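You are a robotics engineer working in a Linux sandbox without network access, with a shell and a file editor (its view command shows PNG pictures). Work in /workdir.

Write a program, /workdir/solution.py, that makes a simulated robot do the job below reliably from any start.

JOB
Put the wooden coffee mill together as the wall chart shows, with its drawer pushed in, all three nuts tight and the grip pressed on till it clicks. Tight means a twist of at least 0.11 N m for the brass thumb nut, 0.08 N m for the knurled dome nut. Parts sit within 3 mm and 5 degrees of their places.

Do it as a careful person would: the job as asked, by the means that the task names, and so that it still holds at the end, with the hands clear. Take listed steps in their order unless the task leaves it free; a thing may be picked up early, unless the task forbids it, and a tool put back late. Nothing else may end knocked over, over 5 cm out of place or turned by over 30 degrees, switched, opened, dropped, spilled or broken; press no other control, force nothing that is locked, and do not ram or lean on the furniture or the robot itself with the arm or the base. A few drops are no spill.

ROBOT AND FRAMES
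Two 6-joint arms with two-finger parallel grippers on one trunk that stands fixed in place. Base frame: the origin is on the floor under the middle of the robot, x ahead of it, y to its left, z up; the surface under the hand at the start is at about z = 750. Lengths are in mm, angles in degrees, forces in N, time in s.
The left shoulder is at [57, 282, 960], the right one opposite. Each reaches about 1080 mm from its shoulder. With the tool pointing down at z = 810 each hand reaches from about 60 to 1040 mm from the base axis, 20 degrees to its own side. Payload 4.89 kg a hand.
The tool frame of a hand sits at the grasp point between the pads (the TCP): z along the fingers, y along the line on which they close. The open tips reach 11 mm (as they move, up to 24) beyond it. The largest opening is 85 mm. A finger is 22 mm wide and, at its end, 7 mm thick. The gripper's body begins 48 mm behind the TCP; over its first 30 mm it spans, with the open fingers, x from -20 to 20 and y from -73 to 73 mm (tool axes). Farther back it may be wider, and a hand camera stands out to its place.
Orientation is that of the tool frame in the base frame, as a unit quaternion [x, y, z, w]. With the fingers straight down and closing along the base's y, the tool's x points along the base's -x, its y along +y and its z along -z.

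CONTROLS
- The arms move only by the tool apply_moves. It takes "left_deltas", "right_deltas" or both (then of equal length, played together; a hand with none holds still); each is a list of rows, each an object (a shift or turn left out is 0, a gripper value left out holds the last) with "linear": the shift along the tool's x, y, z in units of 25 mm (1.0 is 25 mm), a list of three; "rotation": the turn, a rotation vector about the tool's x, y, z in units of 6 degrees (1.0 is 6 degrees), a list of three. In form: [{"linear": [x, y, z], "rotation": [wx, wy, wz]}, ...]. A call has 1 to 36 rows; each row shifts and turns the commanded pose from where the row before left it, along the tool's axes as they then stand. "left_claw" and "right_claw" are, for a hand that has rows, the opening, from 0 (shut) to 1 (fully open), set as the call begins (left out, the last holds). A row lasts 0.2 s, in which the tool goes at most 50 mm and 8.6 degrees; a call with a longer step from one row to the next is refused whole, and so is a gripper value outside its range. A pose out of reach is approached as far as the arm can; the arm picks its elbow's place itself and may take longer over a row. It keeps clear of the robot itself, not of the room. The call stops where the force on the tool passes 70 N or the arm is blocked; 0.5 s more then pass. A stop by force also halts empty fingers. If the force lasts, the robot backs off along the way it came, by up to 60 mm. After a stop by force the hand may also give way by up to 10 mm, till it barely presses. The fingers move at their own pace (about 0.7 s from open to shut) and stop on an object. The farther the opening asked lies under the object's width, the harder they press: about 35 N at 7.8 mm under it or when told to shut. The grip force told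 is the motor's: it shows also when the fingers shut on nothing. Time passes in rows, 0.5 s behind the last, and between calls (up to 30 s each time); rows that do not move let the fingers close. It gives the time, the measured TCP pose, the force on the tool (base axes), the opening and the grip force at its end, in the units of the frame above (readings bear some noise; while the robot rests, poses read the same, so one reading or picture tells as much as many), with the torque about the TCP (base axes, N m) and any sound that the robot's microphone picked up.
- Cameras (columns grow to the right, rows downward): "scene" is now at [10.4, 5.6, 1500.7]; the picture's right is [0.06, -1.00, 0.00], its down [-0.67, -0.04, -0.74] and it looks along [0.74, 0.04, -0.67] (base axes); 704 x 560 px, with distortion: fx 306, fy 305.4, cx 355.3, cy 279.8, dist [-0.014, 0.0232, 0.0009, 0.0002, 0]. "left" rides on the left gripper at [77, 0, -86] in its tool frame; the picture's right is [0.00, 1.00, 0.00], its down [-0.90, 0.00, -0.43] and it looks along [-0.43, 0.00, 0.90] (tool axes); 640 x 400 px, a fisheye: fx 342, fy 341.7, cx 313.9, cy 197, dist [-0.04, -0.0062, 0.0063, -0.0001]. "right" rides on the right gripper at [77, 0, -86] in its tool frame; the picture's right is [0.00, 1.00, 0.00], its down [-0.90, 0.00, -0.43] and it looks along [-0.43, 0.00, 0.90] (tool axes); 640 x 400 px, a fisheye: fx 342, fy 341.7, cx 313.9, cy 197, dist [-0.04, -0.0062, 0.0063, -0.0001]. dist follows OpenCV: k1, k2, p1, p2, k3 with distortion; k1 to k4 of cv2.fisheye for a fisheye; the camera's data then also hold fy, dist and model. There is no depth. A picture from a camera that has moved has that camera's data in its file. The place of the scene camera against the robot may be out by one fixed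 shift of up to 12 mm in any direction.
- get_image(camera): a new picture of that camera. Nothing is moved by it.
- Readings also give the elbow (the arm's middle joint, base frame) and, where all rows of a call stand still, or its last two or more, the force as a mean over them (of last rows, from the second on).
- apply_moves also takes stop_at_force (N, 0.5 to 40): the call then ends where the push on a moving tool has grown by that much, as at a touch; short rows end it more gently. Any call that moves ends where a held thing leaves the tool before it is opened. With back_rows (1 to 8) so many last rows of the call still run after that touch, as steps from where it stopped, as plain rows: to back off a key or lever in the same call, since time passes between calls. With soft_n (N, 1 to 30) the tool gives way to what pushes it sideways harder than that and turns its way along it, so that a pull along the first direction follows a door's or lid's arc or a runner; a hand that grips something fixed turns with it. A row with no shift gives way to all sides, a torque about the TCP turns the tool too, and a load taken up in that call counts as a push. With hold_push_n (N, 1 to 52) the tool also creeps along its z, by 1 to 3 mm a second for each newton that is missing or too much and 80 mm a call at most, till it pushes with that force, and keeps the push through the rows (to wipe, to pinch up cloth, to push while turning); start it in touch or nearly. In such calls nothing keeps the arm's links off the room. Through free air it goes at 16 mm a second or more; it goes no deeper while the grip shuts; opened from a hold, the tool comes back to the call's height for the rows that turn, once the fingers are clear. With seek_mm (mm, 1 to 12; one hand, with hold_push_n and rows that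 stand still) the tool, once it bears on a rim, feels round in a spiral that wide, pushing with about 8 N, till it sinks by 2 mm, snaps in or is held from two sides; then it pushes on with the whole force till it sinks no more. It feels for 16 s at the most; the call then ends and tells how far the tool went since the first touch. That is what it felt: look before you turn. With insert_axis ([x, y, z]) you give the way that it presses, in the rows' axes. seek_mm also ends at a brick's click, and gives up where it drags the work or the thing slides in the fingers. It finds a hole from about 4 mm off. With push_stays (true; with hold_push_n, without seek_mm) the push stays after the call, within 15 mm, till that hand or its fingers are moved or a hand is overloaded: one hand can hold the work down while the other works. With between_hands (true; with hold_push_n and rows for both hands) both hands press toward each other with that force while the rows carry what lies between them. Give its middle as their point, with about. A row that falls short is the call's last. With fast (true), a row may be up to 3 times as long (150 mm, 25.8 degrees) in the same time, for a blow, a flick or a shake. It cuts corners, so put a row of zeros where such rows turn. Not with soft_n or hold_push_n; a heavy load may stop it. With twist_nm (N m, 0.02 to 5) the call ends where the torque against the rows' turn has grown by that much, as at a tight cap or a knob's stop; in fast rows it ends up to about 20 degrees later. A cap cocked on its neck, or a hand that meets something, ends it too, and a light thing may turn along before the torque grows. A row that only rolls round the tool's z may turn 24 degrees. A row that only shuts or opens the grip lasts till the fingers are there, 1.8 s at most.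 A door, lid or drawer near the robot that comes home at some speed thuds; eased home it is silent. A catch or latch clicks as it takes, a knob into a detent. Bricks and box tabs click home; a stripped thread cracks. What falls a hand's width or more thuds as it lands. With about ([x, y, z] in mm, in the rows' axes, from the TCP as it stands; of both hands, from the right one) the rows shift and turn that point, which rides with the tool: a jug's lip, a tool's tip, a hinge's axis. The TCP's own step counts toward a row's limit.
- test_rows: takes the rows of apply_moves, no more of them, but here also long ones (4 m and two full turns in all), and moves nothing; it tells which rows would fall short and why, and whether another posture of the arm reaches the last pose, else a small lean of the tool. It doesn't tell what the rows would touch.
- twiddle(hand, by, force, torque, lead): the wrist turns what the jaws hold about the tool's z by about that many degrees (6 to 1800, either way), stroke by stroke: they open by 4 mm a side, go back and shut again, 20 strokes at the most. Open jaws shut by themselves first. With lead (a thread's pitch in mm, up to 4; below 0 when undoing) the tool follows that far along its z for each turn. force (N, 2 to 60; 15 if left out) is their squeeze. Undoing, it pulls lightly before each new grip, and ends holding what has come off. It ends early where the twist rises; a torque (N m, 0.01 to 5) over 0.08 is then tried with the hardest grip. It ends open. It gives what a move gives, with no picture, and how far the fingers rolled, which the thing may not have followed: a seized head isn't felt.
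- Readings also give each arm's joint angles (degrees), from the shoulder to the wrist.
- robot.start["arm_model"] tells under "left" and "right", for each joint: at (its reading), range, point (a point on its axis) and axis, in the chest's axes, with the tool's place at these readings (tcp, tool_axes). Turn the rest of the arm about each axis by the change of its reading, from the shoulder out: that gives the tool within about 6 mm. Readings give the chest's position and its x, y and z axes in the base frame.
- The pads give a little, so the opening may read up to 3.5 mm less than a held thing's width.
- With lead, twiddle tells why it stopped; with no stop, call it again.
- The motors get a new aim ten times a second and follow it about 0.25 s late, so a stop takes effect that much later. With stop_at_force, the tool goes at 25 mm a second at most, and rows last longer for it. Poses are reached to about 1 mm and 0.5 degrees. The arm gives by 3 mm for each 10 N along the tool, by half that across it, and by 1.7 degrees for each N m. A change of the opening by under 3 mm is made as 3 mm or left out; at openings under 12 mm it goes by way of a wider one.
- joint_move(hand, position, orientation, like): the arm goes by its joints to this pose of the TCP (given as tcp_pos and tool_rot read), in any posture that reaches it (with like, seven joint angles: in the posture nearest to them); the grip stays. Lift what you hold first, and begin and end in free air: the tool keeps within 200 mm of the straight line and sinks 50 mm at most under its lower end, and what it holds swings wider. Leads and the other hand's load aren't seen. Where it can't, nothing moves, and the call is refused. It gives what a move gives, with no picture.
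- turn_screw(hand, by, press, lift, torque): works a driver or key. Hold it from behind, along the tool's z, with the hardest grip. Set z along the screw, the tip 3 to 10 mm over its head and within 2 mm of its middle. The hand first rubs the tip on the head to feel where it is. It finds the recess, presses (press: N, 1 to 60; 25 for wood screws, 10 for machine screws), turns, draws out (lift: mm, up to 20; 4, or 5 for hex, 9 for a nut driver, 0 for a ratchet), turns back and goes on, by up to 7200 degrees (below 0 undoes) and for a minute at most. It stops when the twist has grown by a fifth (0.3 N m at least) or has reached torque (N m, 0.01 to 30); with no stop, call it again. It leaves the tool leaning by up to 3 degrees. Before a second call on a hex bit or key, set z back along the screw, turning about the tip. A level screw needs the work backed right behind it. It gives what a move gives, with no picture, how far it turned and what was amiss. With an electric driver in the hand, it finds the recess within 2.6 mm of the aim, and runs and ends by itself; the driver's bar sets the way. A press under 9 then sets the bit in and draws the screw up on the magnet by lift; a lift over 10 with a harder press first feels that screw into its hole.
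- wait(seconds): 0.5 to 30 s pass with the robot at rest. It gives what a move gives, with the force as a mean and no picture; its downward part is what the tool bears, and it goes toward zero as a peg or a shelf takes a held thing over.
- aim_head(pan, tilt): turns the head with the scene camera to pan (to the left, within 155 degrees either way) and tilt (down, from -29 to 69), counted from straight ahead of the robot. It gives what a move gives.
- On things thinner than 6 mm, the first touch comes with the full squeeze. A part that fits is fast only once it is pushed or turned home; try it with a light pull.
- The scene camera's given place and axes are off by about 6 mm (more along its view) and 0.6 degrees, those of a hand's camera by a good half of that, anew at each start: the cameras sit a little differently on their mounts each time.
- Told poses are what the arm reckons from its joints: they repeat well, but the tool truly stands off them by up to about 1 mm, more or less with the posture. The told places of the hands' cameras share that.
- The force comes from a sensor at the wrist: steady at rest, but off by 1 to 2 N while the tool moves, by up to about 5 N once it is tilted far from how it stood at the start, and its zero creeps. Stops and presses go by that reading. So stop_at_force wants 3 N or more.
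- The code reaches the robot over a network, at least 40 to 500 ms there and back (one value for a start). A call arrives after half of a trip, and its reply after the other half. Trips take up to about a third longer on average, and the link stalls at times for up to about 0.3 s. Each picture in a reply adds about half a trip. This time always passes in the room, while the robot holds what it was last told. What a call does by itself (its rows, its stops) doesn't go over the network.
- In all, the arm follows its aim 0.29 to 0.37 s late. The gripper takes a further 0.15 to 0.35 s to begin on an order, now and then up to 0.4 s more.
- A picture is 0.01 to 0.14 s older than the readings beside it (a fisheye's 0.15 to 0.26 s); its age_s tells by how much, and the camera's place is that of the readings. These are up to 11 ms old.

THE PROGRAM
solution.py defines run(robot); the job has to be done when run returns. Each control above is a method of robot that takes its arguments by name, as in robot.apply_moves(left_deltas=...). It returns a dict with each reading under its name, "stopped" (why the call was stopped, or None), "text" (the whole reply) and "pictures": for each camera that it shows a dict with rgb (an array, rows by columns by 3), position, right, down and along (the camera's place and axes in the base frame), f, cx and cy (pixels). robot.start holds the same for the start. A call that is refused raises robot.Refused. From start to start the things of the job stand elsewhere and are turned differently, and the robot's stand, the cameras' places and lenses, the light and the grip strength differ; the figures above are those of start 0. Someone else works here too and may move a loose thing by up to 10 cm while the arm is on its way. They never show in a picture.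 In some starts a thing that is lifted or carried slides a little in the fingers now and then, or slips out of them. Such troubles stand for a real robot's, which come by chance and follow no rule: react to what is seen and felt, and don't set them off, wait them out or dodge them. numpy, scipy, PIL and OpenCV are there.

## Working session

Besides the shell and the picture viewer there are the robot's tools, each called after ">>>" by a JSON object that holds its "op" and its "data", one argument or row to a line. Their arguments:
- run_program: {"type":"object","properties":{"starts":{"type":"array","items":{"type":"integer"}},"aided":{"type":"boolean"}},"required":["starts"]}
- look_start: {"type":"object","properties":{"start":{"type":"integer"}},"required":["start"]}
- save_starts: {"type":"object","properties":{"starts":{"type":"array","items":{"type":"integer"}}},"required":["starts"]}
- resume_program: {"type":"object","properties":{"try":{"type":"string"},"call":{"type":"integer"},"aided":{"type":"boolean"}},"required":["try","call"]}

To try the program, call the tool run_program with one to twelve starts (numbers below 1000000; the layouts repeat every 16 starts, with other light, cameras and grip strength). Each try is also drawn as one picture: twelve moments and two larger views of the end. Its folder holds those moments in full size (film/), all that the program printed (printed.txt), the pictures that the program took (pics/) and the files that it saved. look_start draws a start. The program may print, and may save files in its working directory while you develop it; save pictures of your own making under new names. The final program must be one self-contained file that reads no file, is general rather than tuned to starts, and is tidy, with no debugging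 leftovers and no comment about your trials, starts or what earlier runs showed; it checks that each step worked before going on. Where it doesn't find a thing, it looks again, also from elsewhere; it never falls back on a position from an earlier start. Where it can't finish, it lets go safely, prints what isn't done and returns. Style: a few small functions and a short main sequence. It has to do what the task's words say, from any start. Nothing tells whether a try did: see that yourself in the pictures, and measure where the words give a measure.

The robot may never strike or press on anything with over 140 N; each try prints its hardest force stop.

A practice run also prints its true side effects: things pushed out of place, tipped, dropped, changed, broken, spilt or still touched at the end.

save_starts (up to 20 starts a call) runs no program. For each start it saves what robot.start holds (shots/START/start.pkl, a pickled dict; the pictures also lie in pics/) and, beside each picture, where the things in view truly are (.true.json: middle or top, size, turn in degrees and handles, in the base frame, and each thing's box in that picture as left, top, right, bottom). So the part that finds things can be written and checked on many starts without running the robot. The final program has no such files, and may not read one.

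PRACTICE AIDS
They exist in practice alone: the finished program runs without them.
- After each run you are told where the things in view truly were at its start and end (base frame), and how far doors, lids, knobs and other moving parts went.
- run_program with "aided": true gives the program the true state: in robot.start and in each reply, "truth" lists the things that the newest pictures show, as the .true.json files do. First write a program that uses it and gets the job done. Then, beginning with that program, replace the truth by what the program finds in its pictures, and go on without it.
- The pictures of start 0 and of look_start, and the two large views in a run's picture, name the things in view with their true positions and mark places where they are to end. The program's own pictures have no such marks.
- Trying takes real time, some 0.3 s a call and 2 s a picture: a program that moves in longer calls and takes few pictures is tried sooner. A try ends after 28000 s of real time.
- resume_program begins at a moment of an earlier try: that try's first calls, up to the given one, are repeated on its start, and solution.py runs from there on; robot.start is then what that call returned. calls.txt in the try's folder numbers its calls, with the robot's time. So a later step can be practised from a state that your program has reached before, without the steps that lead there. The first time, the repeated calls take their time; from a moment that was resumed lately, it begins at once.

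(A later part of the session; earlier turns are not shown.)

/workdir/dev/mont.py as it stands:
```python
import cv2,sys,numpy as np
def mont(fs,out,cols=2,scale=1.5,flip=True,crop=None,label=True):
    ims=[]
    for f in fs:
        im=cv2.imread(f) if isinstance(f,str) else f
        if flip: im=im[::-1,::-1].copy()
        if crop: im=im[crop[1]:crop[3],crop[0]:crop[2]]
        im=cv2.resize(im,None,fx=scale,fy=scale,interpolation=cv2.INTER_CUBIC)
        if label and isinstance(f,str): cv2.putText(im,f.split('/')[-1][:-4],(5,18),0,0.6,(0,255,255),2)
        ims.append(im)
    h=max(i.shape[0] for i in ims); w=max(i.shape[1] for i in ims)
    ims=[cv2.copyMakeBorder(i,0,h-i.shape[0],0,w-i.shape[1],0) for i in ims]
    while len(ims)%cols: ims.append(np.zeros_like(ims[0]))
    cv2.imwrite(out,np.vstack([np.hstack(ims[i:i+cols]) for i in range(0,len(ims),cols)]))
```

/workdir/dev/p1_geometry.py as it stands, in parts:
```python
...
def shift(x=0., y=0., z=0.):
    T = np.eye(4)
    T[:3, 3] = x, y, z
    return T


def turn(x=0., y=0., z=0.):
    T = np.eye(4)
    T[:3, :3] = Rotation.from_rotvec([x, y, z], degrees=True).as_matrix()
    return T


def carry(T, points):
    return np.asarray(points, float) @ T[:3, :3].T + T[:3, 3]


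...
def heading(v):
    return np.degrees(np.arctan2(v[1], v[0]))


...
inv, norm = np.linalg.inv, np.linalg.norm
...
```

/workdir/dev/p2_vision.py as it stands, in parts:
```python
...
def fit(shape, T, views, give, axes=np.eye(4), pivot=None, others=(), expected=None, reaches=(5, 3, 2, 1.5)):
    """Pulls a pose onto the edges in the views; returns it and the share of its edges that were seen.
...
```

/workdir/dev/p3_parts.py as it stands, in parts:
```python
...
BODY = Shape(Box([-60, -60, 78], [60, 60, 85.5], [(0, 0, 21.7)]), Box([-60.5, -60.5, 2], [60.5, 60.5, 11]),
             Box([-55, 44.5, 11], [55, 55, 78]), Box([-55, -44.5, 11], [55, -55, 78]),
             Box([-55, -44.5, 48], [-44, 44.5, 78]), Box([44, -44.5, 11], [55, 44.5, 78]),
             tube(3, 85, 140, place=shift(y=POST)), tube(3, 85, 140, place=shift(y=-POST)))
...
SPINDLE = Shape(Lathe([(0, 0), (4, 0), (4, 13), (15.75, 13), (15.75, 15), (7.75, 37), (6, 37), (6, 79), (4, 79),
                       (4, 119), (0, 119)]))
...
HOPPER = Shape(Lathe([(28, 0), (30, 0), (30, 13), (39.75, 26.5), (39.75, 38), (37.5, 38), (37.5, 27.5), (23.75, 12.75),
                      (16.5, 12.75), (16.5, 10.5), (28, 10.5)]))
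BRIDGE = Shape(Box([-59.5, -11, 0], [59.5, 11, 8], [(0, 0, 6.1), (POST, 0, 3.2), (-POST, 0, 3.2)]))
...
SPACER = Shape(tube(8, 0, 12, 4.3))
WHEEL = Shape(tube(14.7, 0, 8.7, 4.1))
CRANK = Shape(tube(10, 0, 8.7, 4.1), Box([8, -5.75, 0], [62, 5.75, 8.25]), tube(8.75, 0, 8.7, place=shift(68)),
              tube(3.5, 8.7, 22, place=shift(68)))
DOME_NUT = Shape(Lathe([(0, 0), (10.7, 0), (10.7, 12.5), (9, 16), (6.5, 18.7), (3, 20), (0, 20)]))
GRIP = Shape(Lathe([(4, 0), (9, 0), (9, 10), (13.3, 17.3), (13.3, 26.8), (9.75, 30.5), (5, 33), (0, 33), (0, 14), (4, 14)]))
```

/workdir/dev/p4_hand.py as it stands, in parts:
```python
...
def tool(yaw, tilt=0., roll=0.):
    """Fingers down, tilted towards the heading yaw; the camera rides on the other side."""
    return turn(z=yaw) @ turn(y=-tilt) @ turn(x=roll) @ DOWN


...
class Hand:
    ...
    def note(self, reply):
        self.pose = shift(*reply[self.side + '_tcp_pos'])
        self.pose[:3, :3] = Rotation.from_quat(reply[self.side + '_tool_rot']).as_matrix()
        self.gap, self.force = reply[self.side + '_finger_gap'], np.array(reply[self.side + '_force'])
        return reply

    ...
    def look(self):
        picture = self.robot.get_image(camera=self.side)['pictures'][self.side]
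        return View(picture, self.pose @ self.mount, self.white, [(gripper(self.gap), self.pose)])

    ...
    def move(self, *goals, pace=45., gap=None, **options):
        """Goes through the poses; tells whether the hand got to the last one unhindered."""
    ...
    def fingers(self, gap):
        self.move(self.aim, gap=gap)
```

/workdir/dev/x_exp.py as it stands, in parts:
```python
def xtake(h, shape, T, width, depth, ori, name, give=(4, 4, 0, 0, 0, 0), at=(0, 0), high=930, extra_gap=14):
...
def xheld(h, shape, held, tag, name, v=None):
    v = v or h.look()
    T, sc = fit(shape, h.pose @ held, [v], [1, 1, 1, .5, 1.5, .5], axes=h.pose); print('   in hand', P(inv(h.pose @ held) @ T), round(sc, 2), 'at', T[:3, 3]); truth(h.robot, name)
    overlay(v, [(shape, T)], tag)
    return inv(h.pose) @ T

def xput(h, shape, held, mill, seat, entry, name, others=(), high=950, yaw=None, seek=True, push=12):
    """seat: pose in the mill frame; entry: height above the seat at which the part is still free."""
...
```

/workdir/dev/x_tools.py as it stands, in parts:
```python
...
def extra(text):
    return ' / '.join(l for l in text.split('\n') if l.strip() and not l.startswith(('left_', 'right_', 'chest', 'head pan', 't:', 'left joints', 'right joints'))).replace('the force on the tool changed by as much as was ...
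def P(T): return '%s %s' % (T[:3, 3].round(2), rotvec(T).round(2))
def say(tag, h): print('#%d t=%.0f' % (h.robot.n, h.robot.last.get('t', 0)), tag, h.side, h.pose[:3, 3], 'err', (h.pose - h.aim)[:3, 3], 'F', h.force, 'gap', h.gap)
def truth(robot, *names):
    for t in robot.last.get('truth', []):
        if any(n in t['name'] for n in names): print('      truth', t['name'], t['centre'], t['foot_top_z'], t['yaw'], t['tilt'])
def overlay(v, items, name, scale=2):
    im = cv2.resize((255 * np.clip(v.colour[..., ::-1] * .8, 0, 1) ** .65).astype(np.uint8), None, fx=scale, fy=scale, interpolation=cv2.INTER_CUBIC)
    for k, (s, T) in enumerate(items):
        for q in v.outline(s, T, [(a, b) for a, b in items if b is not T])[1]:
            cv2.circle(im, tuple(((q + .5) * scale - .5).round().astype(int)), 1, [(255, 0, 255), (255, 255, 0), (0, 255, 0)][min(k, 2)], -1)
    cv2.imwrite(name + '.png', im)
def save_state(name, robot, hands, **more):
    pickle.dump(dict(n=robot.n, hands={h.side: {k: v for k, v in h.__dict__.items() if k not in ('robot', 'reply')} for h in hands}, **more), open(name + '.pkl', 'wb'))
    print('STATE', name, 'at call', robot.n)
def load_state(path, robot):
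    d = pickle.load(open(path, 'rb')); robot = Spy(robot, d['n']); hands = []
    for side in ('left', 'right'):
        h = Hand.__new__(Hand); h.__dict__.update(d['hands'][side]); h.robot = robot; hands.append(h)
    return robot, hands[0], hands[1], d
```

```bash
cd /workdir/dev; ls ../runs/011_start11/film; python3 -c "
from mont import mont
mont(['../runs/011_start11/%s.png'%i for i in ('tw_thumb1','spacer_c','wheel_c','mill crank_a','mill crank_c','mill crank_d')],'../pics/a.png',3,.5)
"; cat > e9.py <<'EOF'

def run(robot):
    robot, L, R, d = load_state('/workdir/runs/011_start11/s13.pkl', robot); mill = d['mill']
    done = [(CRANK, shift(z=155) @ turn(z=-90)), (WHEEL, shift(z=146)), (SPACER, shift(z=134)), (BRIDGE, shift(z=124) @ turn(z=-90)), (HOPPER, shift(z=86)), (SPINDLE, shift(z=54))]
    held = xtake(R, DOME_NUT, shift(652, -154, 754), 21.4, 4, tool(90), 'dome', high=985)
    L.move(shift(470, 120, 990) @ tool(-60, 30), shift(*carry(mill, [-70, 40, 190])) @ tool(-40, 40), gap=85)
    v = L.look(); overlay(v, [(s, mill @ T) for s, T in done], 'side0')
    L.move(shift(-60, 80, 10) @ L.aim)
    mill, held = xput(R, DOME_NUT, held, mill, shift(z=164), 12, 'dome', done, high=985, yaw=60, seek=False)
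    v = L.look(); truth(robot, 'dome', 'mill crank', 'spindle'); overlay(v, [(s, mill @ T) for s, T in done], 'side1')
    save_state('s14', robot, (L, R), mill=mill, held=held)
    for n in range(8):
        r = R.note(robot.twiddle(hand='right', by=720, lead=1.25, torque=.12)); R.aim = R.pose; say('twiddled', R)
        print('   rel', P(inv(mill) @ R.pose @ held))
        v = L.look(); truth(robot, 'dome', 'mill crank', 'spindle'); overlay(v, [(s, mill @ T) for s, T in done], 'side%d' % (n + 2))
        if 'twist' in r['text']: break
    save_state('s15', robot, (L, R), mill=mill, held=held)
EOF
cat p1_geometry.py p2_vision.py p3_parts.py p4_hand.py x_tools.py x_exp.py e9.py > ../solution.py; tail -1 ../runs/011_start11/calls.txt
```

```text
00_180s.png
01_190s.png
02_213s.png
03_224s.png
04_240s.png
05_309s.png
06_424s.png
07_447s.png
08_522s.png
09_599s.png
10_665s.png
11_680s.png
184 679.9 s get_image
```

View /workdir/pics/a.png

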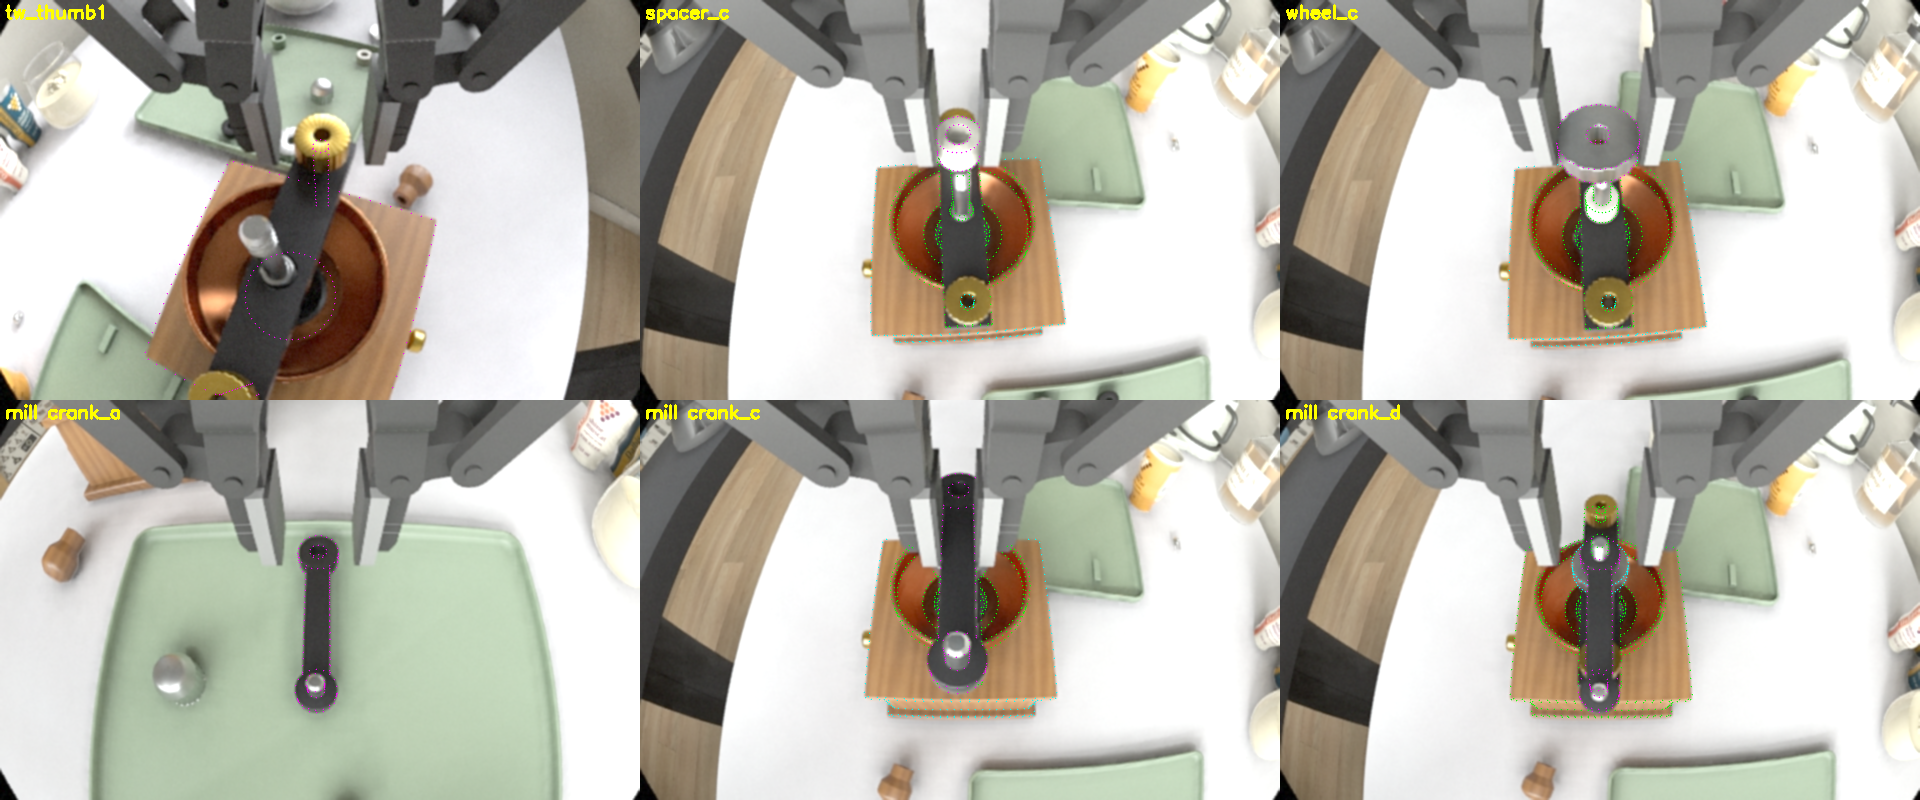

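>>> {"op": "resume_program", "data": {
  "try": "011_start11",
  "call": 184,
  "aided": true
}}

```text
start 11: the program ran to its end; ended at 1118 s after 32 calls; force stops 0; side effects: none; picture: runs/012_start11/film.png
truly, at the start (base frame, mm): coffee mill body middle [690.0, 20.0, 820.0], turned -90.0 degrees; grounds drawer middle [716.0, 227.0, 773.0], turned -92.0 degrees; black bridge middle [689.0, 134.0, 765.0], turned -2.0 degrees; mill spindle middle [727.0, -215.0, 813.0], turned -90.0 degrees; grinding ring middle [799.0, -211.0, 764.0], turned -90.0 degrees; copper hopper middle [787.0, -113.0, 773.0], turned -90.0 degrees; white spacer middle [630.0, -221.0, 760.0], turned -60.0 degrees; setting wheel middle [655.0, -91.0, 758.0], turned 100.0 degrees; mill crank middle [714.0, -123.0, 765.0], turned -90.0 degrees; brass thumb nut middle [623.0, 258.0, 761.0], turned -92.0 degrees; brass thumb nut middle [621.0, 206.0, 761.0], turned -92.0 degrees; knurled dome nut middle [652.0, -155.0, 764.0], turned -135.0 degrees; wooden crank grip middle [547.0, -85.0, 763.0], turned -107.0 degrees; mug middle [670.0, 345.0, 797.0], turned 110.0 degrees; left mill tray middle [691.0, 194.0, 756.0], turned -92.0 degrees; opened yoghurt bottle middle [815.0, 250.0, 799.0], turned 80.0 degrees
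truly, at the end (base frame, mm): coffee mill body middle [591.0, 38.0, 820.0], turned -87.0 degrees; grounds drawer middle [569.0, 35.0, 781.0], turned -86.0 degrees; black bridge middle [591.0, 38.0, 878.0], turned -87.0 degrees; mill spindle middle [590.0, 38.0, 864.0], turned -172.0 degrees; grinding ring middle [591.0, 37.0, 834.0], turned 1.0 degrees; copper hopper middle [591.0, 38.0, 855.0], turned 1.0 degrees; white spacer middle [590.0, 38.0, 890.0], turned -150.0 degrees; setting wheel middle [590.0, 38.0, 901.0], turned 13.0 degrees; mill crank middle [556.0, 38.0, 914.0], turned 179.0 degrees; brass thumb nut middle [588.0, 87.0, 889.0], turned -27.0 degrees; brass thumb nut middle [594.0, -11.0, 890.0], turned 44.0 degrees; knurled dome nut middle [590.0, 38.0, 925.0], turned -157.0 degrees; wooden crank grip middle [547.0, -85.0, 763.0], turned -107.0 degrees; left mill tray middle [695.0, 191.0, 756.0], turned -94.0 degrees; right mill tray middle [719.0, -155.0, 759.0], turned -89.0 degrees; mug middle [670.0, 345.0, 797.0], turned 110.0 degrees
 923.0] 123.0 1
      truth mill crank [571.0, 67.0, 913.0] [895.0, 930.0] 124.0 8
      truth knurled dome nut [590.0, 39.0, 929.0] [919.0, 939.0] -162.0 1
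   #207 twiddle {'hand': 'right', 'by': 720, 'lead': 1.25, 'torque': 0.12} | fingers rolled: 720.0 / strokes: 5
#207 t=908 twiddled right [590.6  38.1 948.2] err [0. 0. 0.] F [-0.4  0.5  0.7] gap 32.9
   rel [  0.25  -0.62 171.23] [  0.29   1.56 146.47]
      truth mill spindle [591.0, 38.0, 863.0] [804.0, 923.0] -12.0 0
      truth mill crank [625.0, 31.0, 913.0] [895.0, 930.0] -11.0 8
      truth knurled dome nut [591.0, 38.0, 928.0] [918.0, 938.0] -161.0 0
   #209 twiddle {'hand': 'right', 'by': 720, 'lead': 1.25, 'torque': 0.12} | fingers rolled: 720.0 / strokes: 5
#209 t=960 twiddled right [591.   38.4 947.9] err [0. 0. 0.] F [-0.3  0.5  0.9] gap 33.6
   rel [  0.62  -0.25 170.93] [  0.51   1.33 146.16]
      truth mill spindle [591.0, 38.0, 863.0] [804.0, 923.0] -74.0 0
      truth mill crank [601.0, 5.0, 913.0] [896.0, 930.0] -72.0 8
      truth knurled dome nut [591.0, 37.0, 927.0] [917.0, 937.0] -161.0 0
   #211 twiddle {'hand': 'right', 'by': 720, 'lead': 1.25, 'torque': 0.12} | fingers rolled: 720.0 / strokes: 5
#211 t=1013 twiddled right [590.6  38.4 948.2] err [0. 0. 0.] F [-0.4  0.1  0.9] gap 32.9
   rel [  0.22   0.02 171.24] [  0.7    0.68 146.32]
      truth mill spindle [590.0, 38.0, 864.0] [804.0, 923.0] 163.0 1
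      truth mill crank [557.0, 48.0, 913.0] [895.0, 930.0] 164.0 8
      truth knurled dome nut [590.0, 39.0, 926.0] [916.0, 936.0] -161.0 1
   #213 twiddle {'hand': 'right', 'by': 720, 'lead': 1.25, 'torque': 0.12} | fingers rolled: 720.0 / strokes: 5
#213 t=1065 twiddled right [590.8  38.4 948.5] err [0. 0. 0.] F [-0.1  0.3  0.9] gap 33.6
   rel [  0.74  -0.02 171.54] [ -0.17   0.49 146.32]
      truth mill spindle [591.0, 38.0, 864.0] [804.0, 923.0] 68.0 1
      truth mill crank [606.0, 69.0, 913.0] [898.0, 929.0] 64.0 6
      truth knurled dome nut [591.0, 39.0, 925.0] [915.0, 935.0] -159.0 1
   #215 twiddle {'hand': 'right', 'by': 720, 'lead': 1.25, 'torque': 0.12} | fingers rolled: 720.0 / strokes: 5
#215 t=1117 twiddled right [589.4  38.4 947.8] err [0. 0. 0.] F [-0.2  0.1  0.9] gap 32.9
   rel [ -0.37  -0.03 170.84] [ -1.03   0.51 146.31]
      truth mill spindle [590.0, 38.0, 864.0] [804.0, 923.0] -172.0 1
      truth mill crank [556.0, 38.0, 914.0] [899.0, 929.0] 179.0 4
      truth knurled dome nut [590.0, 38.0, 925.0] [915.0, 935.0] -157.0 1
STATE s15 at call 216
```

```bash
cd /workdir/dev; cut -c1-250 ../runs/012_start11/printed.txt | grep -v 'truth coffee' | head -24; ls ../runs/012_start11
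```

```text
dome [ 651.79 -153.11  754.  ] [0. 0. 0.] 0.51
      truth knurled dome nut [652.0, -154.0, 764.0] [754.0, 774.0] -135.0 0
#188 t=687 down right [ 652.  -153.   781.7] err [ 0.21  0.11 -0.38] F [0.1 0.5 0.9] gap 35.2
#189 t=689 shut right [ 652.  -153.   781.7] err [ 0.21  0.11 -0.38] F [-0.4  0.4  1. ] gap 22.1
   in hand [0.21 0.16 0.57] [0.68 0.04 0.  ] 0.64 at [ 651.36 -153.12  799.67]
      truth knurled dome nut [652.0, -154.0, 809.0] [799.0, 819.0] -135.0 0
   stretch 0.782
   in hand [-0.05 -0.18  0.17] [ 0.33 -0.02  0.  ] 0.61 at [589.46  37.51 938.74]
      truth knurled dome nut [590.0, 37.0, 948.0] [938.0, 958.0] -165.0 1
   mill [590.43  38.7  750.  ] [0.   0.   3.26] 0.61
#198 t=704 over right [590.8  38.7 956. ] err [0. 0. 0.] F [-0.2  0.7  0.4] gap 22.1
   rel [ -0.03  -0.28 179.04] [  0.46   0.21 -33.32]
   #199 apply_moves {'stop_at_force': 5} | stopped in row 4 (right hand): touch
#199 t=706 touch right [591.4  39.3 949.6] err [0. 0. 0.] F [ 0.4 -0.1  0.7] gap 22.1
   rel [  0.6    0.28 172.64] [  0.46   0.21 -33.32]
      truth mill spindle [591.0, 38.0, 863.0] [804.0, 923.0] -86.0 0
      truth mill crank [593.0, 4.0, 913.0] [896.0, 931.0] -86.0 7
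      truth knurled dome nut [591.0, 38.0, 932.0] [922.0, 942.0] -164.0 0
STATE s14 at call 200
   #201 twiddle {'hand': 'right', 'by': 720, 'lead': 1.25, 'torque': 0.12} | fingers rolled: 720.0 / strokes: 5
#201 t=750 twiddled right [590.6  38.9 948.9] err [0. 0. 0.] F [ 0.5  0.3 -0.1] gap 32.9
   rel [  0.3    0.18 171.93] [  0.29   1.56 146.57]
      truth mill spindle [590.0, 37.0, 863.0] [804.0, 923.0] -118.0 0
      truth mill crank [574.0, 7.0, 913.0] [896.0, 930.0] -118.0 8
calls.txt
dome_a.png
dome_b.png
dome_c.png
film
film.png
pics
printed.txt
s14.pkl
s15.pkl
side0.png
side1.png
side2.png
side3.png
side4.png
side5.png
side6.png
side7.png
side8.png
side9.png
solution.py
```

```bash
cd /workdir/dev; cut -c1-250 ../runs/012_start11/printed.txt | grep -v 'truth coffee' | sed -n 25,40p; python3 -c "
from mont import mont
mont(['../runs/012_start11/%s.png'%i for i in ('side0','side1','side9','dome_a')],'../pics/a.png',2,.7)
"
```

```text
      truth knurled dome nut [590.0, 37.0, 931.0] [921.0, 941.0] -164.0 0
   #203 twiddle {'hand': 'right', 'by': 720, 'lead': 1.25, 'torque': 0.12} | fingers rolled: 720.0 / strokes: 5
#203 t=802 twiddled right [589.7  39.4 948.2] err [0. 0. 0.] F [-0.2  0.6 -0.3] gap 32.9
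   rel [ -0.52   0.88 171.23] [  0.28   1.12 146.32]
      truth mill spindle [590.0, 38.0, 864.0] [804.0, 923.0] 176.0 1
      truth mill crank [556.0, 40.0, 913.0] [895.0, 930.0] 176.0 8
      truth knurled dome nut [590.0, 38.0, 930.0] [920.0, 940.0] -163.0 1
   #205 twiddle {'hand': 'right', 'by': 720, 'lead': 1.25, 'torque': 0.12} | fingers rolled: 720.0 / strokes: 5
#205 t=856 twiddled right [589.6  38.7 948.9] err [0. 0. 0.] F [0.  0.5 0.1] gap 32.9
   rel [ -0.88   0.13 171.93] [  0.83   1.43 146.32]
      truth mill spindle [590.0, 38.0, 864.0] [804.0, 923.0] 123.0 1
      truth mill crank [571.0, 67.0, 913.0] [895.0, 930.0] 124.0 8
      truth knurled dome nut [590.0, 39.0, 929.0] [919.0, 939.0] -162.0 1
   #207 twiddle {'hand': 'right', 'by': 720, 'lead': 1.25, 'torque': 0.12} | fingers rolled: 720.0 / strokes: 5
#207 t=908 twiddled right [590.6  38.1 948.2] err [0. 0. 0.] F [-0.4  0.5  0.7] gap 32.9
   rel [  0.25  -0.62 171.23] [  0.29   1.56 146.47]
```

View /workdir/pics/a.png

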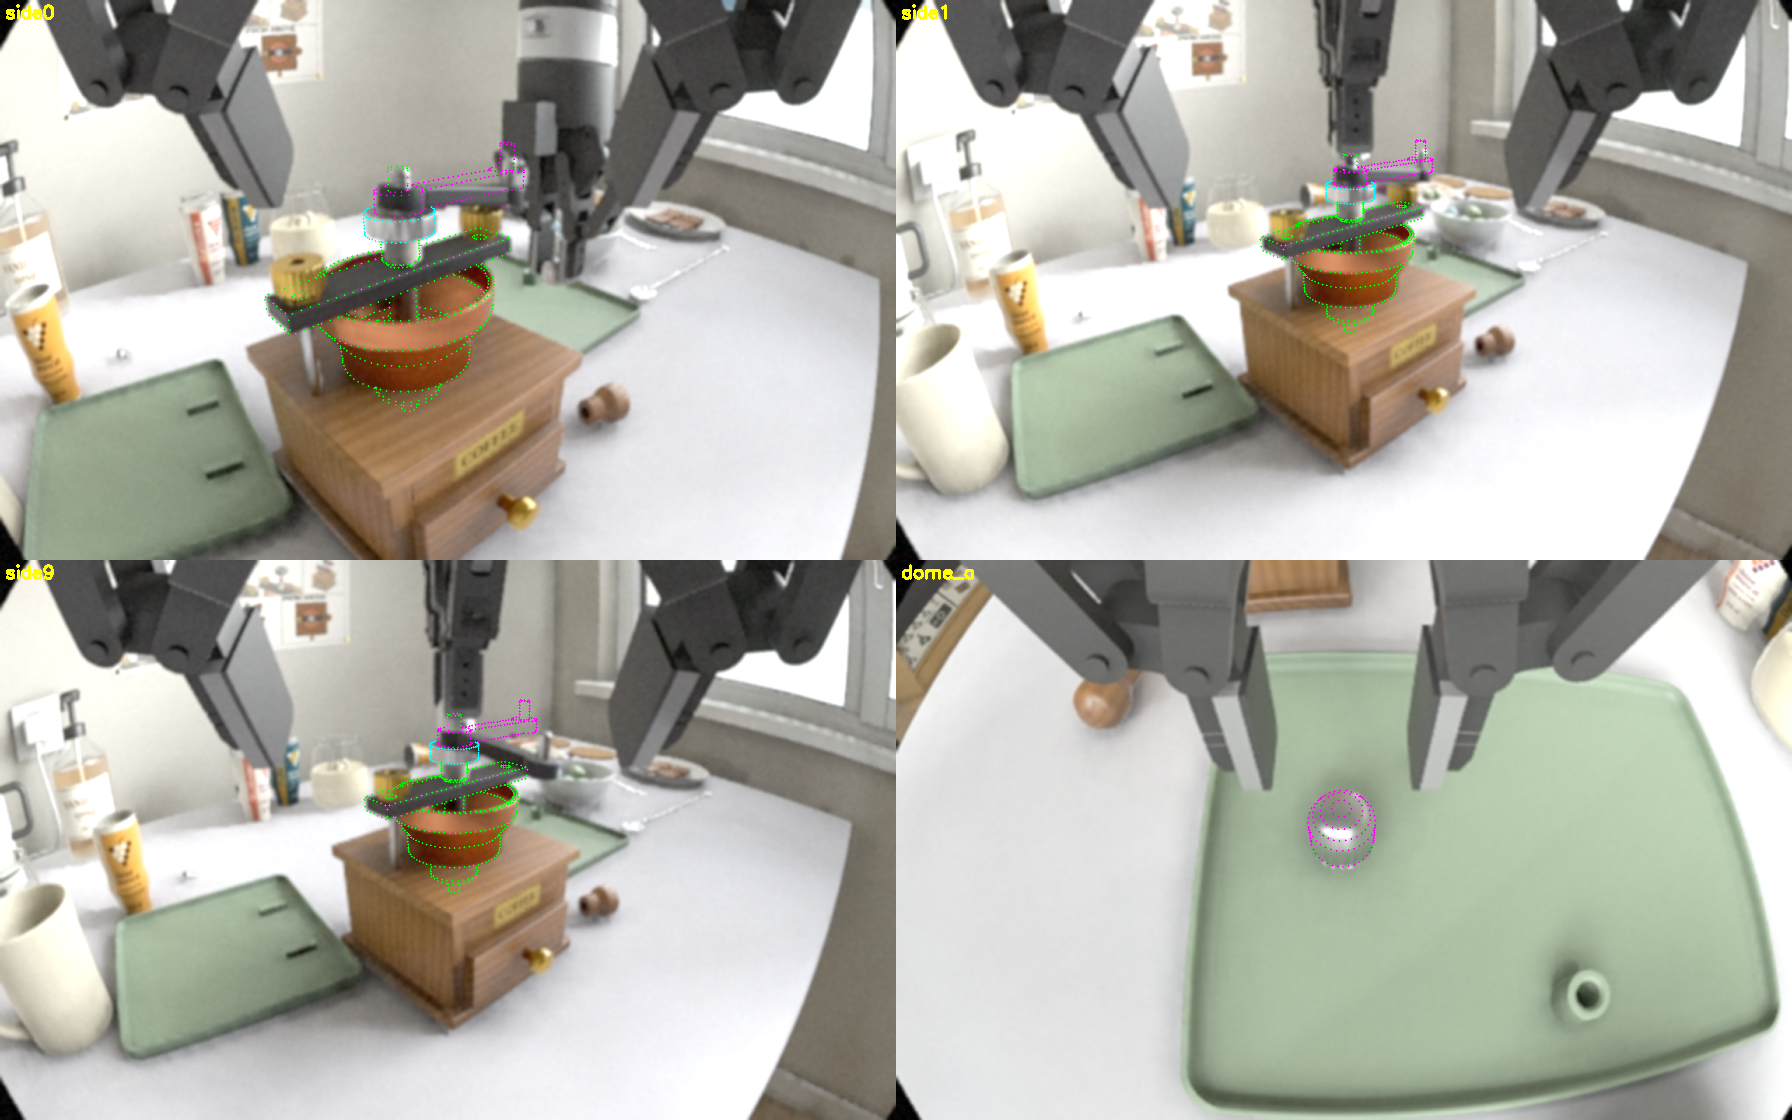

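```bash
cd /workdir/dev; cat > e10.py <<'EOF'

def run(robot):
    robot, L, R, d = load_state('/workdir/runs/011_start11/s13.pkl', robot); mill = d['mill']
    done = [(CRANK, shift(z=155) @ turn(z=-90)), (WHEEL, shift(z=146)), (SPACER, shift(z=134)), (BRIDGE, shift(z=124) @ turn(z=-90)), (HOPPER, shift(z=86)), (SPINDLE, shift(z=54))]
    held = xtake(R, DOME_NUT, shift(652, -154, 754), 21.4, 4, tool(90), 'dome', high=985)
    mill, held = xput(R, DOME_NUT, held, mill, shift(z=164), 12, 'dome', done, high=985, yaw=60, seek=False)
    stop = mill @ shift(-10, -68, 160) @ tool(0, 80) @ shift(z=-24)
    L.move(shift(-90, 60, 20) @ stop, shift(-40) @ stop, gap=0); L.move(stop, pace=6, stop_at_force=4); say('stop', L)
    v = L.look(); truth(robot, 'dome', 'mill crank', 'spindle'); overlay(v, [(s, mill @ T) for s, T in done], 'side1')
    for n in range(4):
        r = R.note(robot.twiddle(hand='right', by=1800, lead=1.25, torque=.12)); R.aim = R.pose; say('twiddled', R)
        print('   rel', P(inv(mill) @ R.pose @ held))
        v = R.look(); truth(robot, 'dome', 'mill crank', 'spindle', 'body'); overlay(v, [(s, mill @ T) for s, T in done], 'side%d' % (n + 2))
        if 'twist' in r['text']: break
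    L.move(shift(-50) @ L.aim, shift(500, 280, 980) @ tool(0))
    R.move(shift(z=40) @ R.aim); R.move(shift(*carry(mill, [0, -50, 235])) @ tool(90), gap=60)
    v = R.look(); crank, sc = fit(CRANK, mill @ shift(z=155) @ turn(z=-92), [v], [1, 1, 1, 2, 2, 5], pivot=[0, 0, 0], others=[(DOME_NUT, mill @ shift(z=164))])
    print('crank', P(inv(mill) @ crank), sc); overlay(v, [(CRANK, crank)], 'crank'); truth(robot, 'dome', 'mill crank', 'body')
    save_state('s15', robot, (L, R), mill=mill, crank=crank)
    g = shift(547, -85, 763.3) @ turn(z=-107) @ turn(y=90) @ shift(z=-16.5)
    grasp = lambda g: shift(*carry(g, [0, 0, 22])) @ tool(heading(g[:3, 2]), -30) @ shift(z=-17)
    R.move(shift(0, -60, 0) @ R.aim, shift(z=120) @ grasp(g), shift(z=40) @ grasp(g), gap=42)
    v = R.look(); g, sc = fit(GRIP, g, [v], [4, 4, .5, 4, 4, 6]); print('grip', P(g), g[:3, 2], sc); overlay(v, [(GRIP, g)], 'grip_a')
    R.move(shift(z=22) @ grasp(g)); R.move(grasp(g), pace=5, stop_at_force=6); say('down', R); R.fingers(0); say('shut', R)
    held = inv(R.pose) @ g
    R.move(shift(z=20) @ R.aim, pace=10); R.move(shift(0, -30, 200) @ R.aim)
    held = xheld(R, GRIP, held, 'grip_b', 'grip')
    seat = crank @ shift(68, 0, 8.7)
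    seat = seat @ turn(z=45 - heading((seat @ inv(held))[:3, 1]) + 90)
    goal = lambda dz: seat @ shift(z=dz) @ inv(held)
    R.move(goal(45), goal(25)); say('above', R)
    v = R.look(); held = xheld(R, GRIP, held, 'grip_c', 'grip', v); overlay(v, [(GRIP, R.pose @ held), (CRANK, crank), (BODY, mill)], 'grip_c')
    R.move(goal(16), pace=10); R.move(goal(-3), pace=3, stop_at_force=5); say('touch', R); print('   rel', P(inv(seat) @ R.pose @ held))
    v = R.look(); truth(robot, 'grip', 'mill crank')
    save_state('s16', robot, (L, R), mill=mill, crank=crank, held=held)
    for f in (15, 30, 40):
        R.move(goal(-20), pace=1.5, stop_at_force=f); say('press', R); print('   rel', P(inv(seat) @ R.pose @ held)); print(extra(R.reply['text']))
        clicked = 'click' in R.reply['text']
        v = R.look(); truth(robot, 'grip', 'mill crank', 'body')
        if clicked: break
    R.fingers(42); R.move(shift(z=40) @ R.aim)
    v = R.look(); truth(robot, 'grip', 'mill crank', 'body', 'dome'); overlay(v, [(GRIP, seat), (CRANK, crank), (BODY, mill)], 'grip_d')
    R.move(shift(500, -280, 1000) @ tool(0))
EOF
cat p1_geometry.py p2_vision.py p3_parts.py p4_hand.py x_tools.py x_exp.py e10.py > ../solution.py
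```

```text
(no output)
```

>>> {"op": "resume_program", "data": {
  "try": "011_start11",
  "call": 184,
  "aided": true
}}

```text
start 11: the program ran to its end; ended at 1024 s after 50 calls; force stops 0; side effects: none; picture: runs/013_start11/film.png
truly, at the start (base frame, mm): coffee mill body middle [690.0, 20.0, 820.0], turned -90.0 degrees; grounds drawer middle [716.0, 227.0, 773.0], turned -92.0 degrees; black bridge middle [689.0, 134.0, 765.0], turned -2.0 degrees; mill spindle middle [727.0, -215.0, 813.0], turned -90.0 degrees; grinding ring middle [799.0, -211.0, 764.0], turned -90.0 degrees; copper hopper middle [787.0, -113.0, 773.0], turned -90.0 degrees; white spacer middle [630.0, -221.0, 760.0], turned -60.0 degrees; setting wheel middle [655.0, -91.0, 758.0], turned 100.0 degrees; mill crank middle [714.0, -123.0, 765.0], turned -90.0 degrees; brass thumb nut middle [623.0, 258.0, 761.0], turned -92.0 degrees; brass thumb nut middle [621.0, 206.0, 761.0], turned -92.0 degrees; knurled dome nut middle [652.0, -155.0, 764.0], turned -135.0 degrees; wooden crank grip middle [547.0, -85.0, 763.0], turned -107.0 degrees; mug middle [670.0, 345.0, 797.0], turned 110.0 degrees; left mill tray middle [691.0, 194.0, 756.0], turned -92.0 degrees; opened yoghurt bottle middle [815.0, 250.0, 799.0], turned 80.0 degrees
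truly, at the end (base frame, mm): coffee mill body middle [591.0, 38.0, 820.0], turned -87.0 degrees; grounds drawer middle [569.0, 35.0, 781.0], turned -86.0 degrees; black bridge middle [590.0, 38.0, 878.0], turned -87.0 degrees; mill spindle middle [590.0, 38.0, 864.0], turned 96.0 degrees; grinding ring middle [591.0, 38.0, 834.0], turned 1.0 degrees; copper hopper middle [591.0, 38.0, 855.0], turned 1.0 degrees; white spacer middle [590.0, 38.0, 890.0], turned -1.0 degrees; setting wheel middle [590.0, 37.0, 900.0], turned -136.0 degrees; mill crank middle [590.0, 3.0, 915.0], turned -90.0 degrees; brass thumb nut middle [588.0, 87.0, 889.0], turned -27.0 degrees; brass thumb nut middle [594.0, -11.0, 890.0], turned 44.0 degrees; knurled dome nut middle [590.0, 37.0, 924.0], turned 37.0 degrees; wooden crank grip middle [590.0, -32.0, 927.0], turned -136.0 degrees; mug middle [670.0, 345.0, 797.0], turned 110.0 degrees; bar spoon middle [625.0, -410.0, 754.0], turned 88.0 degrees; tall glass middle [690.0, 450.0, 825.0], turned -90.0 degrees
0.703288643119855
#215 t=988 down right [542.9 -98.7 778.3] err [-0.04 -0.43  0.29] F [-1.1  0.6  0.2] gap 42.1
#216 t=990 shut right [542.9 -98.7 778.2] err [-0.04 -0.43  0.19] F [-1.1  0.7  0.4] gap 26.9
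   in hand [-0.17  0.11  0.52] [-0.08  1.19  0.  ] 0.74 at [551.94 -99.27 982.15]
      truth wooden crank grip [547.0, -114.0, 983.0] [969.0, 997.0] -117.0 91
#220 t=1001 above right [582.  -39.1 970.4] err [-0.   -0.35  0.02] F [-0.8  0.5  0.1] gap 26.9
   in hand [ 0.41 -0.01  0.  ] [-0.09  0.2   0.  ] 0.64 at [592.79 -28.67 939.57]
      truth wooden crank grip [592.0, -30.0, 955.0] [938.0, 973.0] -135.0 3
   #223 apply_moves {'stop_at_force': 5} | stopped in row 6 (right hand): touch
#223 t=1005 touch right [581.8 -40.2 952.7] err [0. 0. 0.] F [-0.4  0.2 -0.1] gap 26.9
   rel [-0.4  -0.92  7.38] [-0.07 -0.07 -0.47]
      truth mill crank [591.0, 4.0, 915.0] [901.0, 929.0] -89.0 3
      truth wooden crank grip [592.0, -30.0, 938.0] [921.0, 955.0] -135.0 2
STATE s16 at call 224
   #225 apply_moves {'stop_at_force': 15} | stopped in row 15 (right hand): touch
#225 t=1009 press right [581.5 -41.1 942.6] err [0. 0. 0.] F [-0.2 -0.8  3.3] gap 26.9
   rel [-0.98 -1.44 -2.65] [-0.3  -0.36 -0.55]
stopped in row 15 (right hand): touch
      truth coffee mill body [591.0, 38.0, 820.0] [750.0, 891.0] -87.0 0
      truth mill crank [591.0, 3.0, 914.0] [900.0, 929.0] -89.0 4
      truth wooden crank grip [592.0, -31.0, 928.0] [911.0, 945.0] -135.0 2
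   #227 heard: snap
#227 t=1013 press right [581.7 -41.1 932.1] err [0. 0. 0.] F [-0.9 -6.4 18.6] gap 26.9
   rel [ -0.54  -1.37 -13.07] [-0.11 -0.67 -0.34]
heard: snap
      truth coffee mill body [591.0, 38.0, 820.0] [750.0, 891.0] -87.0 0
      truth mill crank [591.0, 3.0, 913.0] [898.0, 929.0] -89.0 5
      truth wooden crank grip [591.0, -32.0, 925.0] [907.0, 943.0] -135.0 5
#229 t=1016 press right [581.4 -40.2 925.1] err [-0.04 -0.52 -0.23] F [-1.4 -6.9 17.8] gap 26.9
   rel [ -0.02  -0.42 -20.05] [-0.02 -0.71 -0.28]

      truth coffee mill body [591.0, 38.0, 820.0] [750.0, 891.0] -87.0 0
      truth mill crank [590.0, 3.0, 913.0] [897.0, 929.0] -90.0 6
      truth wooden crank grip [590.0, -32.0, 924.0] [906.0, 942.0] -136.0 5
      truth coffee mill body [591.0, 38.0, 820.0] [750.0, 891.0] -87.0 0
      truth mill crank [590.0, 3.0, 915.0] [900.0, 929.0] -90.0 4
      truth knurled dome nut [590.0, 37.0, 924.0] [914.0, 935.0] 37.0 1
      truth wooden crank grip [590.0, -32.0, 927.0] [909.0, 944.0] -136.0 4
```

```bash
cd /workdir/dev; cut -c1-250 ../runs/013_start11/printed.txt | sed -n 10,52p; python3 -c "
from mont import mont
mont(['../runs/013_start11/%s.png'%i for i in ('side1','crank','grip_a','grip_b','grip_c','grip_d')],'../pics/a.png',3,.5)
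"
```

```text
   mill [590.23  39.05 750.  ] [0.   0.   3.42] 0.6
      truth coffee mill body [591.0, 38.0, 820.0] [750.0, 891.0] -87.0 0
#195 t=698 over right [590.2  39.  955.6] err [0. 0. 0.] F [ 0.   0.4 -0.1] gap 22.1
   rel [ -0.36  -0.43 178.32] [  0.21   0.09 -33.42]
   #196 apply_moves {'stop_at_force': 5} | stopped in row 4 (right hand): touch
#196 t=700 touch right [590.7  39.4 950.2] err [0. 0. 0.] F [0.4 0.2 1.4] gap 22.1
   rel [  0.24  -0.09 172.92] [  0.2   -0.08 -33.42]
#198 t=706 stop left [559.9 -31.7 914. ] err [0. 0. 0.] F [ 1.9 -3.4  1.3] gap 0.0
      truth mill spindle [591.0, 38.0, 863.0] [804.0, 923.0] -86.0 0
      truth mill crank [593.0, 5.0, 914.0] [897.0, 931.0] -86.0 7
      truth knurled dome nut [591.0, 39.0, 932.0] [922.0, 942.0] -161.0 0
   #200 twiddle {'hand': 'right', 'by': 1800, 'lead': 1.25, 'torque': 0.12} | fingers rolled: 1080.0 / strokes: 7
#200 t=772 twiddled right [590.5  37.6 947.7] err [0. 0. 0.] F [-0.1  0.8  0.2] gap 32.9
   rel [  0.7   -1.23 170.42] [ -0.76   0.51 146.42]
      truth coffee mill body [591.0, 38.0, 820.0] [750.0, 891.0] -87.0 0
      truth mill spindle [591.0, 37.0, 863.0] [804.0, 923.0] -141.0 0
      truth mill crank [591.0, 3.0, 913.0] [896.0, 930.0] -89.0 8
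      truth knurled dome nut [591.0, 37.0, 928.0] [918.0, 938.0] -159.0 0
   #202 twiddle {'hand': 'right', 'by': 1800, 'lead': 1.25, 'torque': 0.12} | fingers rolled: 900.0 / strokes: 6
#202 t=836 twiddled right [589.7  37.7 944.3] err [0. 0. 0.] F [-0.3  0.3  0.7] gap 33.6
   rel [ -0.34  -1.09 167.02] [ -0.1    0.71 146.32]
      truth coffee mill body [591.0, 38.0, 820.0] [750.0, 891.0] -87.0 0
      truth mill spindle [591.0, 38.0, 864.0] [804.0, 923.0] 172.0 1
      truth mill crank [591.0, 3.0, 913.0] [897.0, 929.0] -88.0 6
      truth knurled dome nut [590.0, 37.0, 925.0] [915.0, 936.0] 24.0 1
   #204 twiddle {'hand': 'right', 'by': 1800, 'lead': 1.25, 'torque': 0.12} | fingers rolled: 900.0 / strokes: 6
#204 t=900 twiddled right [590.3  37.6 944.6] err [0. 0. 0.] F [-0.7  0.3  0.5] gap 33.1
   rel [  0.06  -1.07 167.32] [  0.54   0.47 146.42]
      truth coffee mill body [591.0, 38.0, 820.0] [750.0, 891.0] -87.0 0
      truth mill spindle [591.0, 38.0, 864.0] [804.0, 923.0] -87.0 0
      truth mill crank [592.0, 3.0, 915.0] [900.0, 929.0] -89.0 3
      truth knurled dome nut [591.0, 37.0, 924.0] [914.0, 935.0] -144.0 0
   #206 twiddle {'hand': 'right', 'by': 1800, 'lead': 1.25, 'torque': 0.12} | fingers rolled: 900.0 / strokes: 6
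#206 t=964 twiddled right [591.   37.9 945.9] err [0. 0. 0.] F [-0.2  0.4  0.3] gap 32.0
   rel [  0.8   -0.62 168.62] [  0.63  -0.07 146.32]
      truth coffee mill body [591.0, 38.0, 820.0] [750.0, 891.0] -87.0 0
      truth mill spindle [591.0, 38.0, 863.0] [804.0, 923.0] 96.0 0
      truth mill crank [592.0, 3.0, 915.0] [901.0, 929.0] -89.0 3
      truth knurled dome nut [591.0, 37.0, 924.0] [914.0, 935.0] 38.0 0
crank [ -0.04   0.09 155.1 ] [ -0.77  -0.28 -91.65] 0.6255101680212951
      truth coffee mill body [591.0, 38.0, 820.0] [750.0, 891.0] -87.0 0
      truth mill crank [592.0, 3.0, 915.0] [901.0, 929.0] -89.0 3
      truth knurled dome nut [591.0, 37.0, 924.0] [914.0, 935.0] 38.0 0
```

View /workdir/pics/a.png

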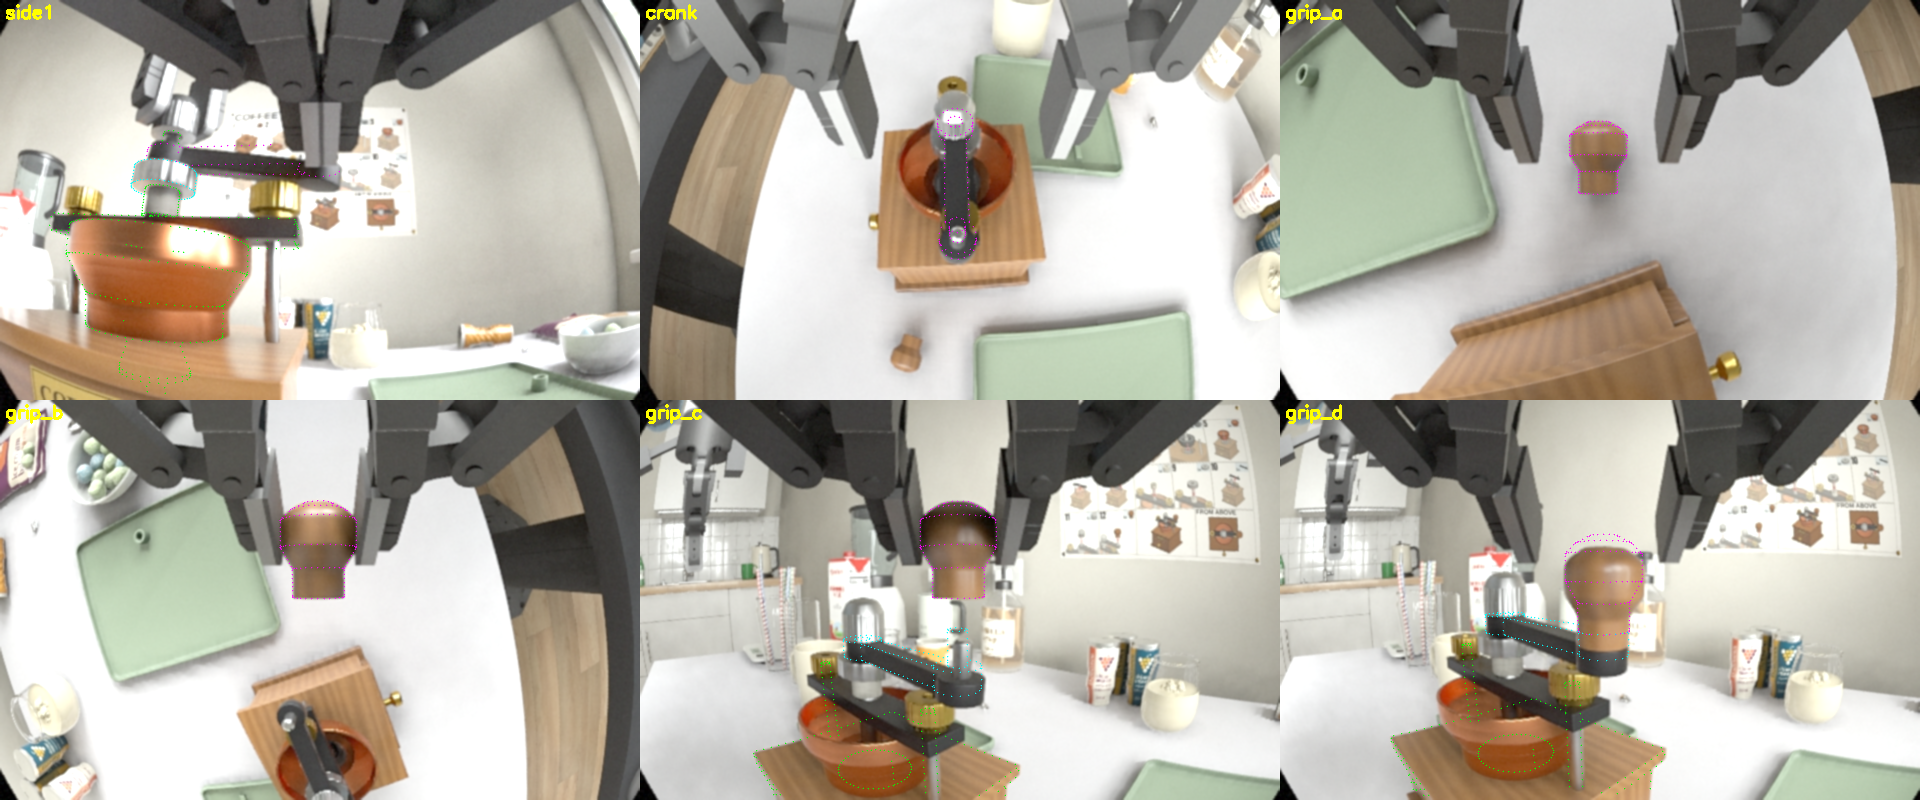

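```bash
cd /workdir/dev; python3 -c "
from mont import mont
import glob
mont(sorted(glob.glob('../runs/004_start11/pics/0[0-2]*_left.png'))[1:]+sorted(glob.glob('../runs/003_start0/pics/0*_left.png'))[1:],'../pics/a.png',5,.55)
"
```

```text
(no output)
```

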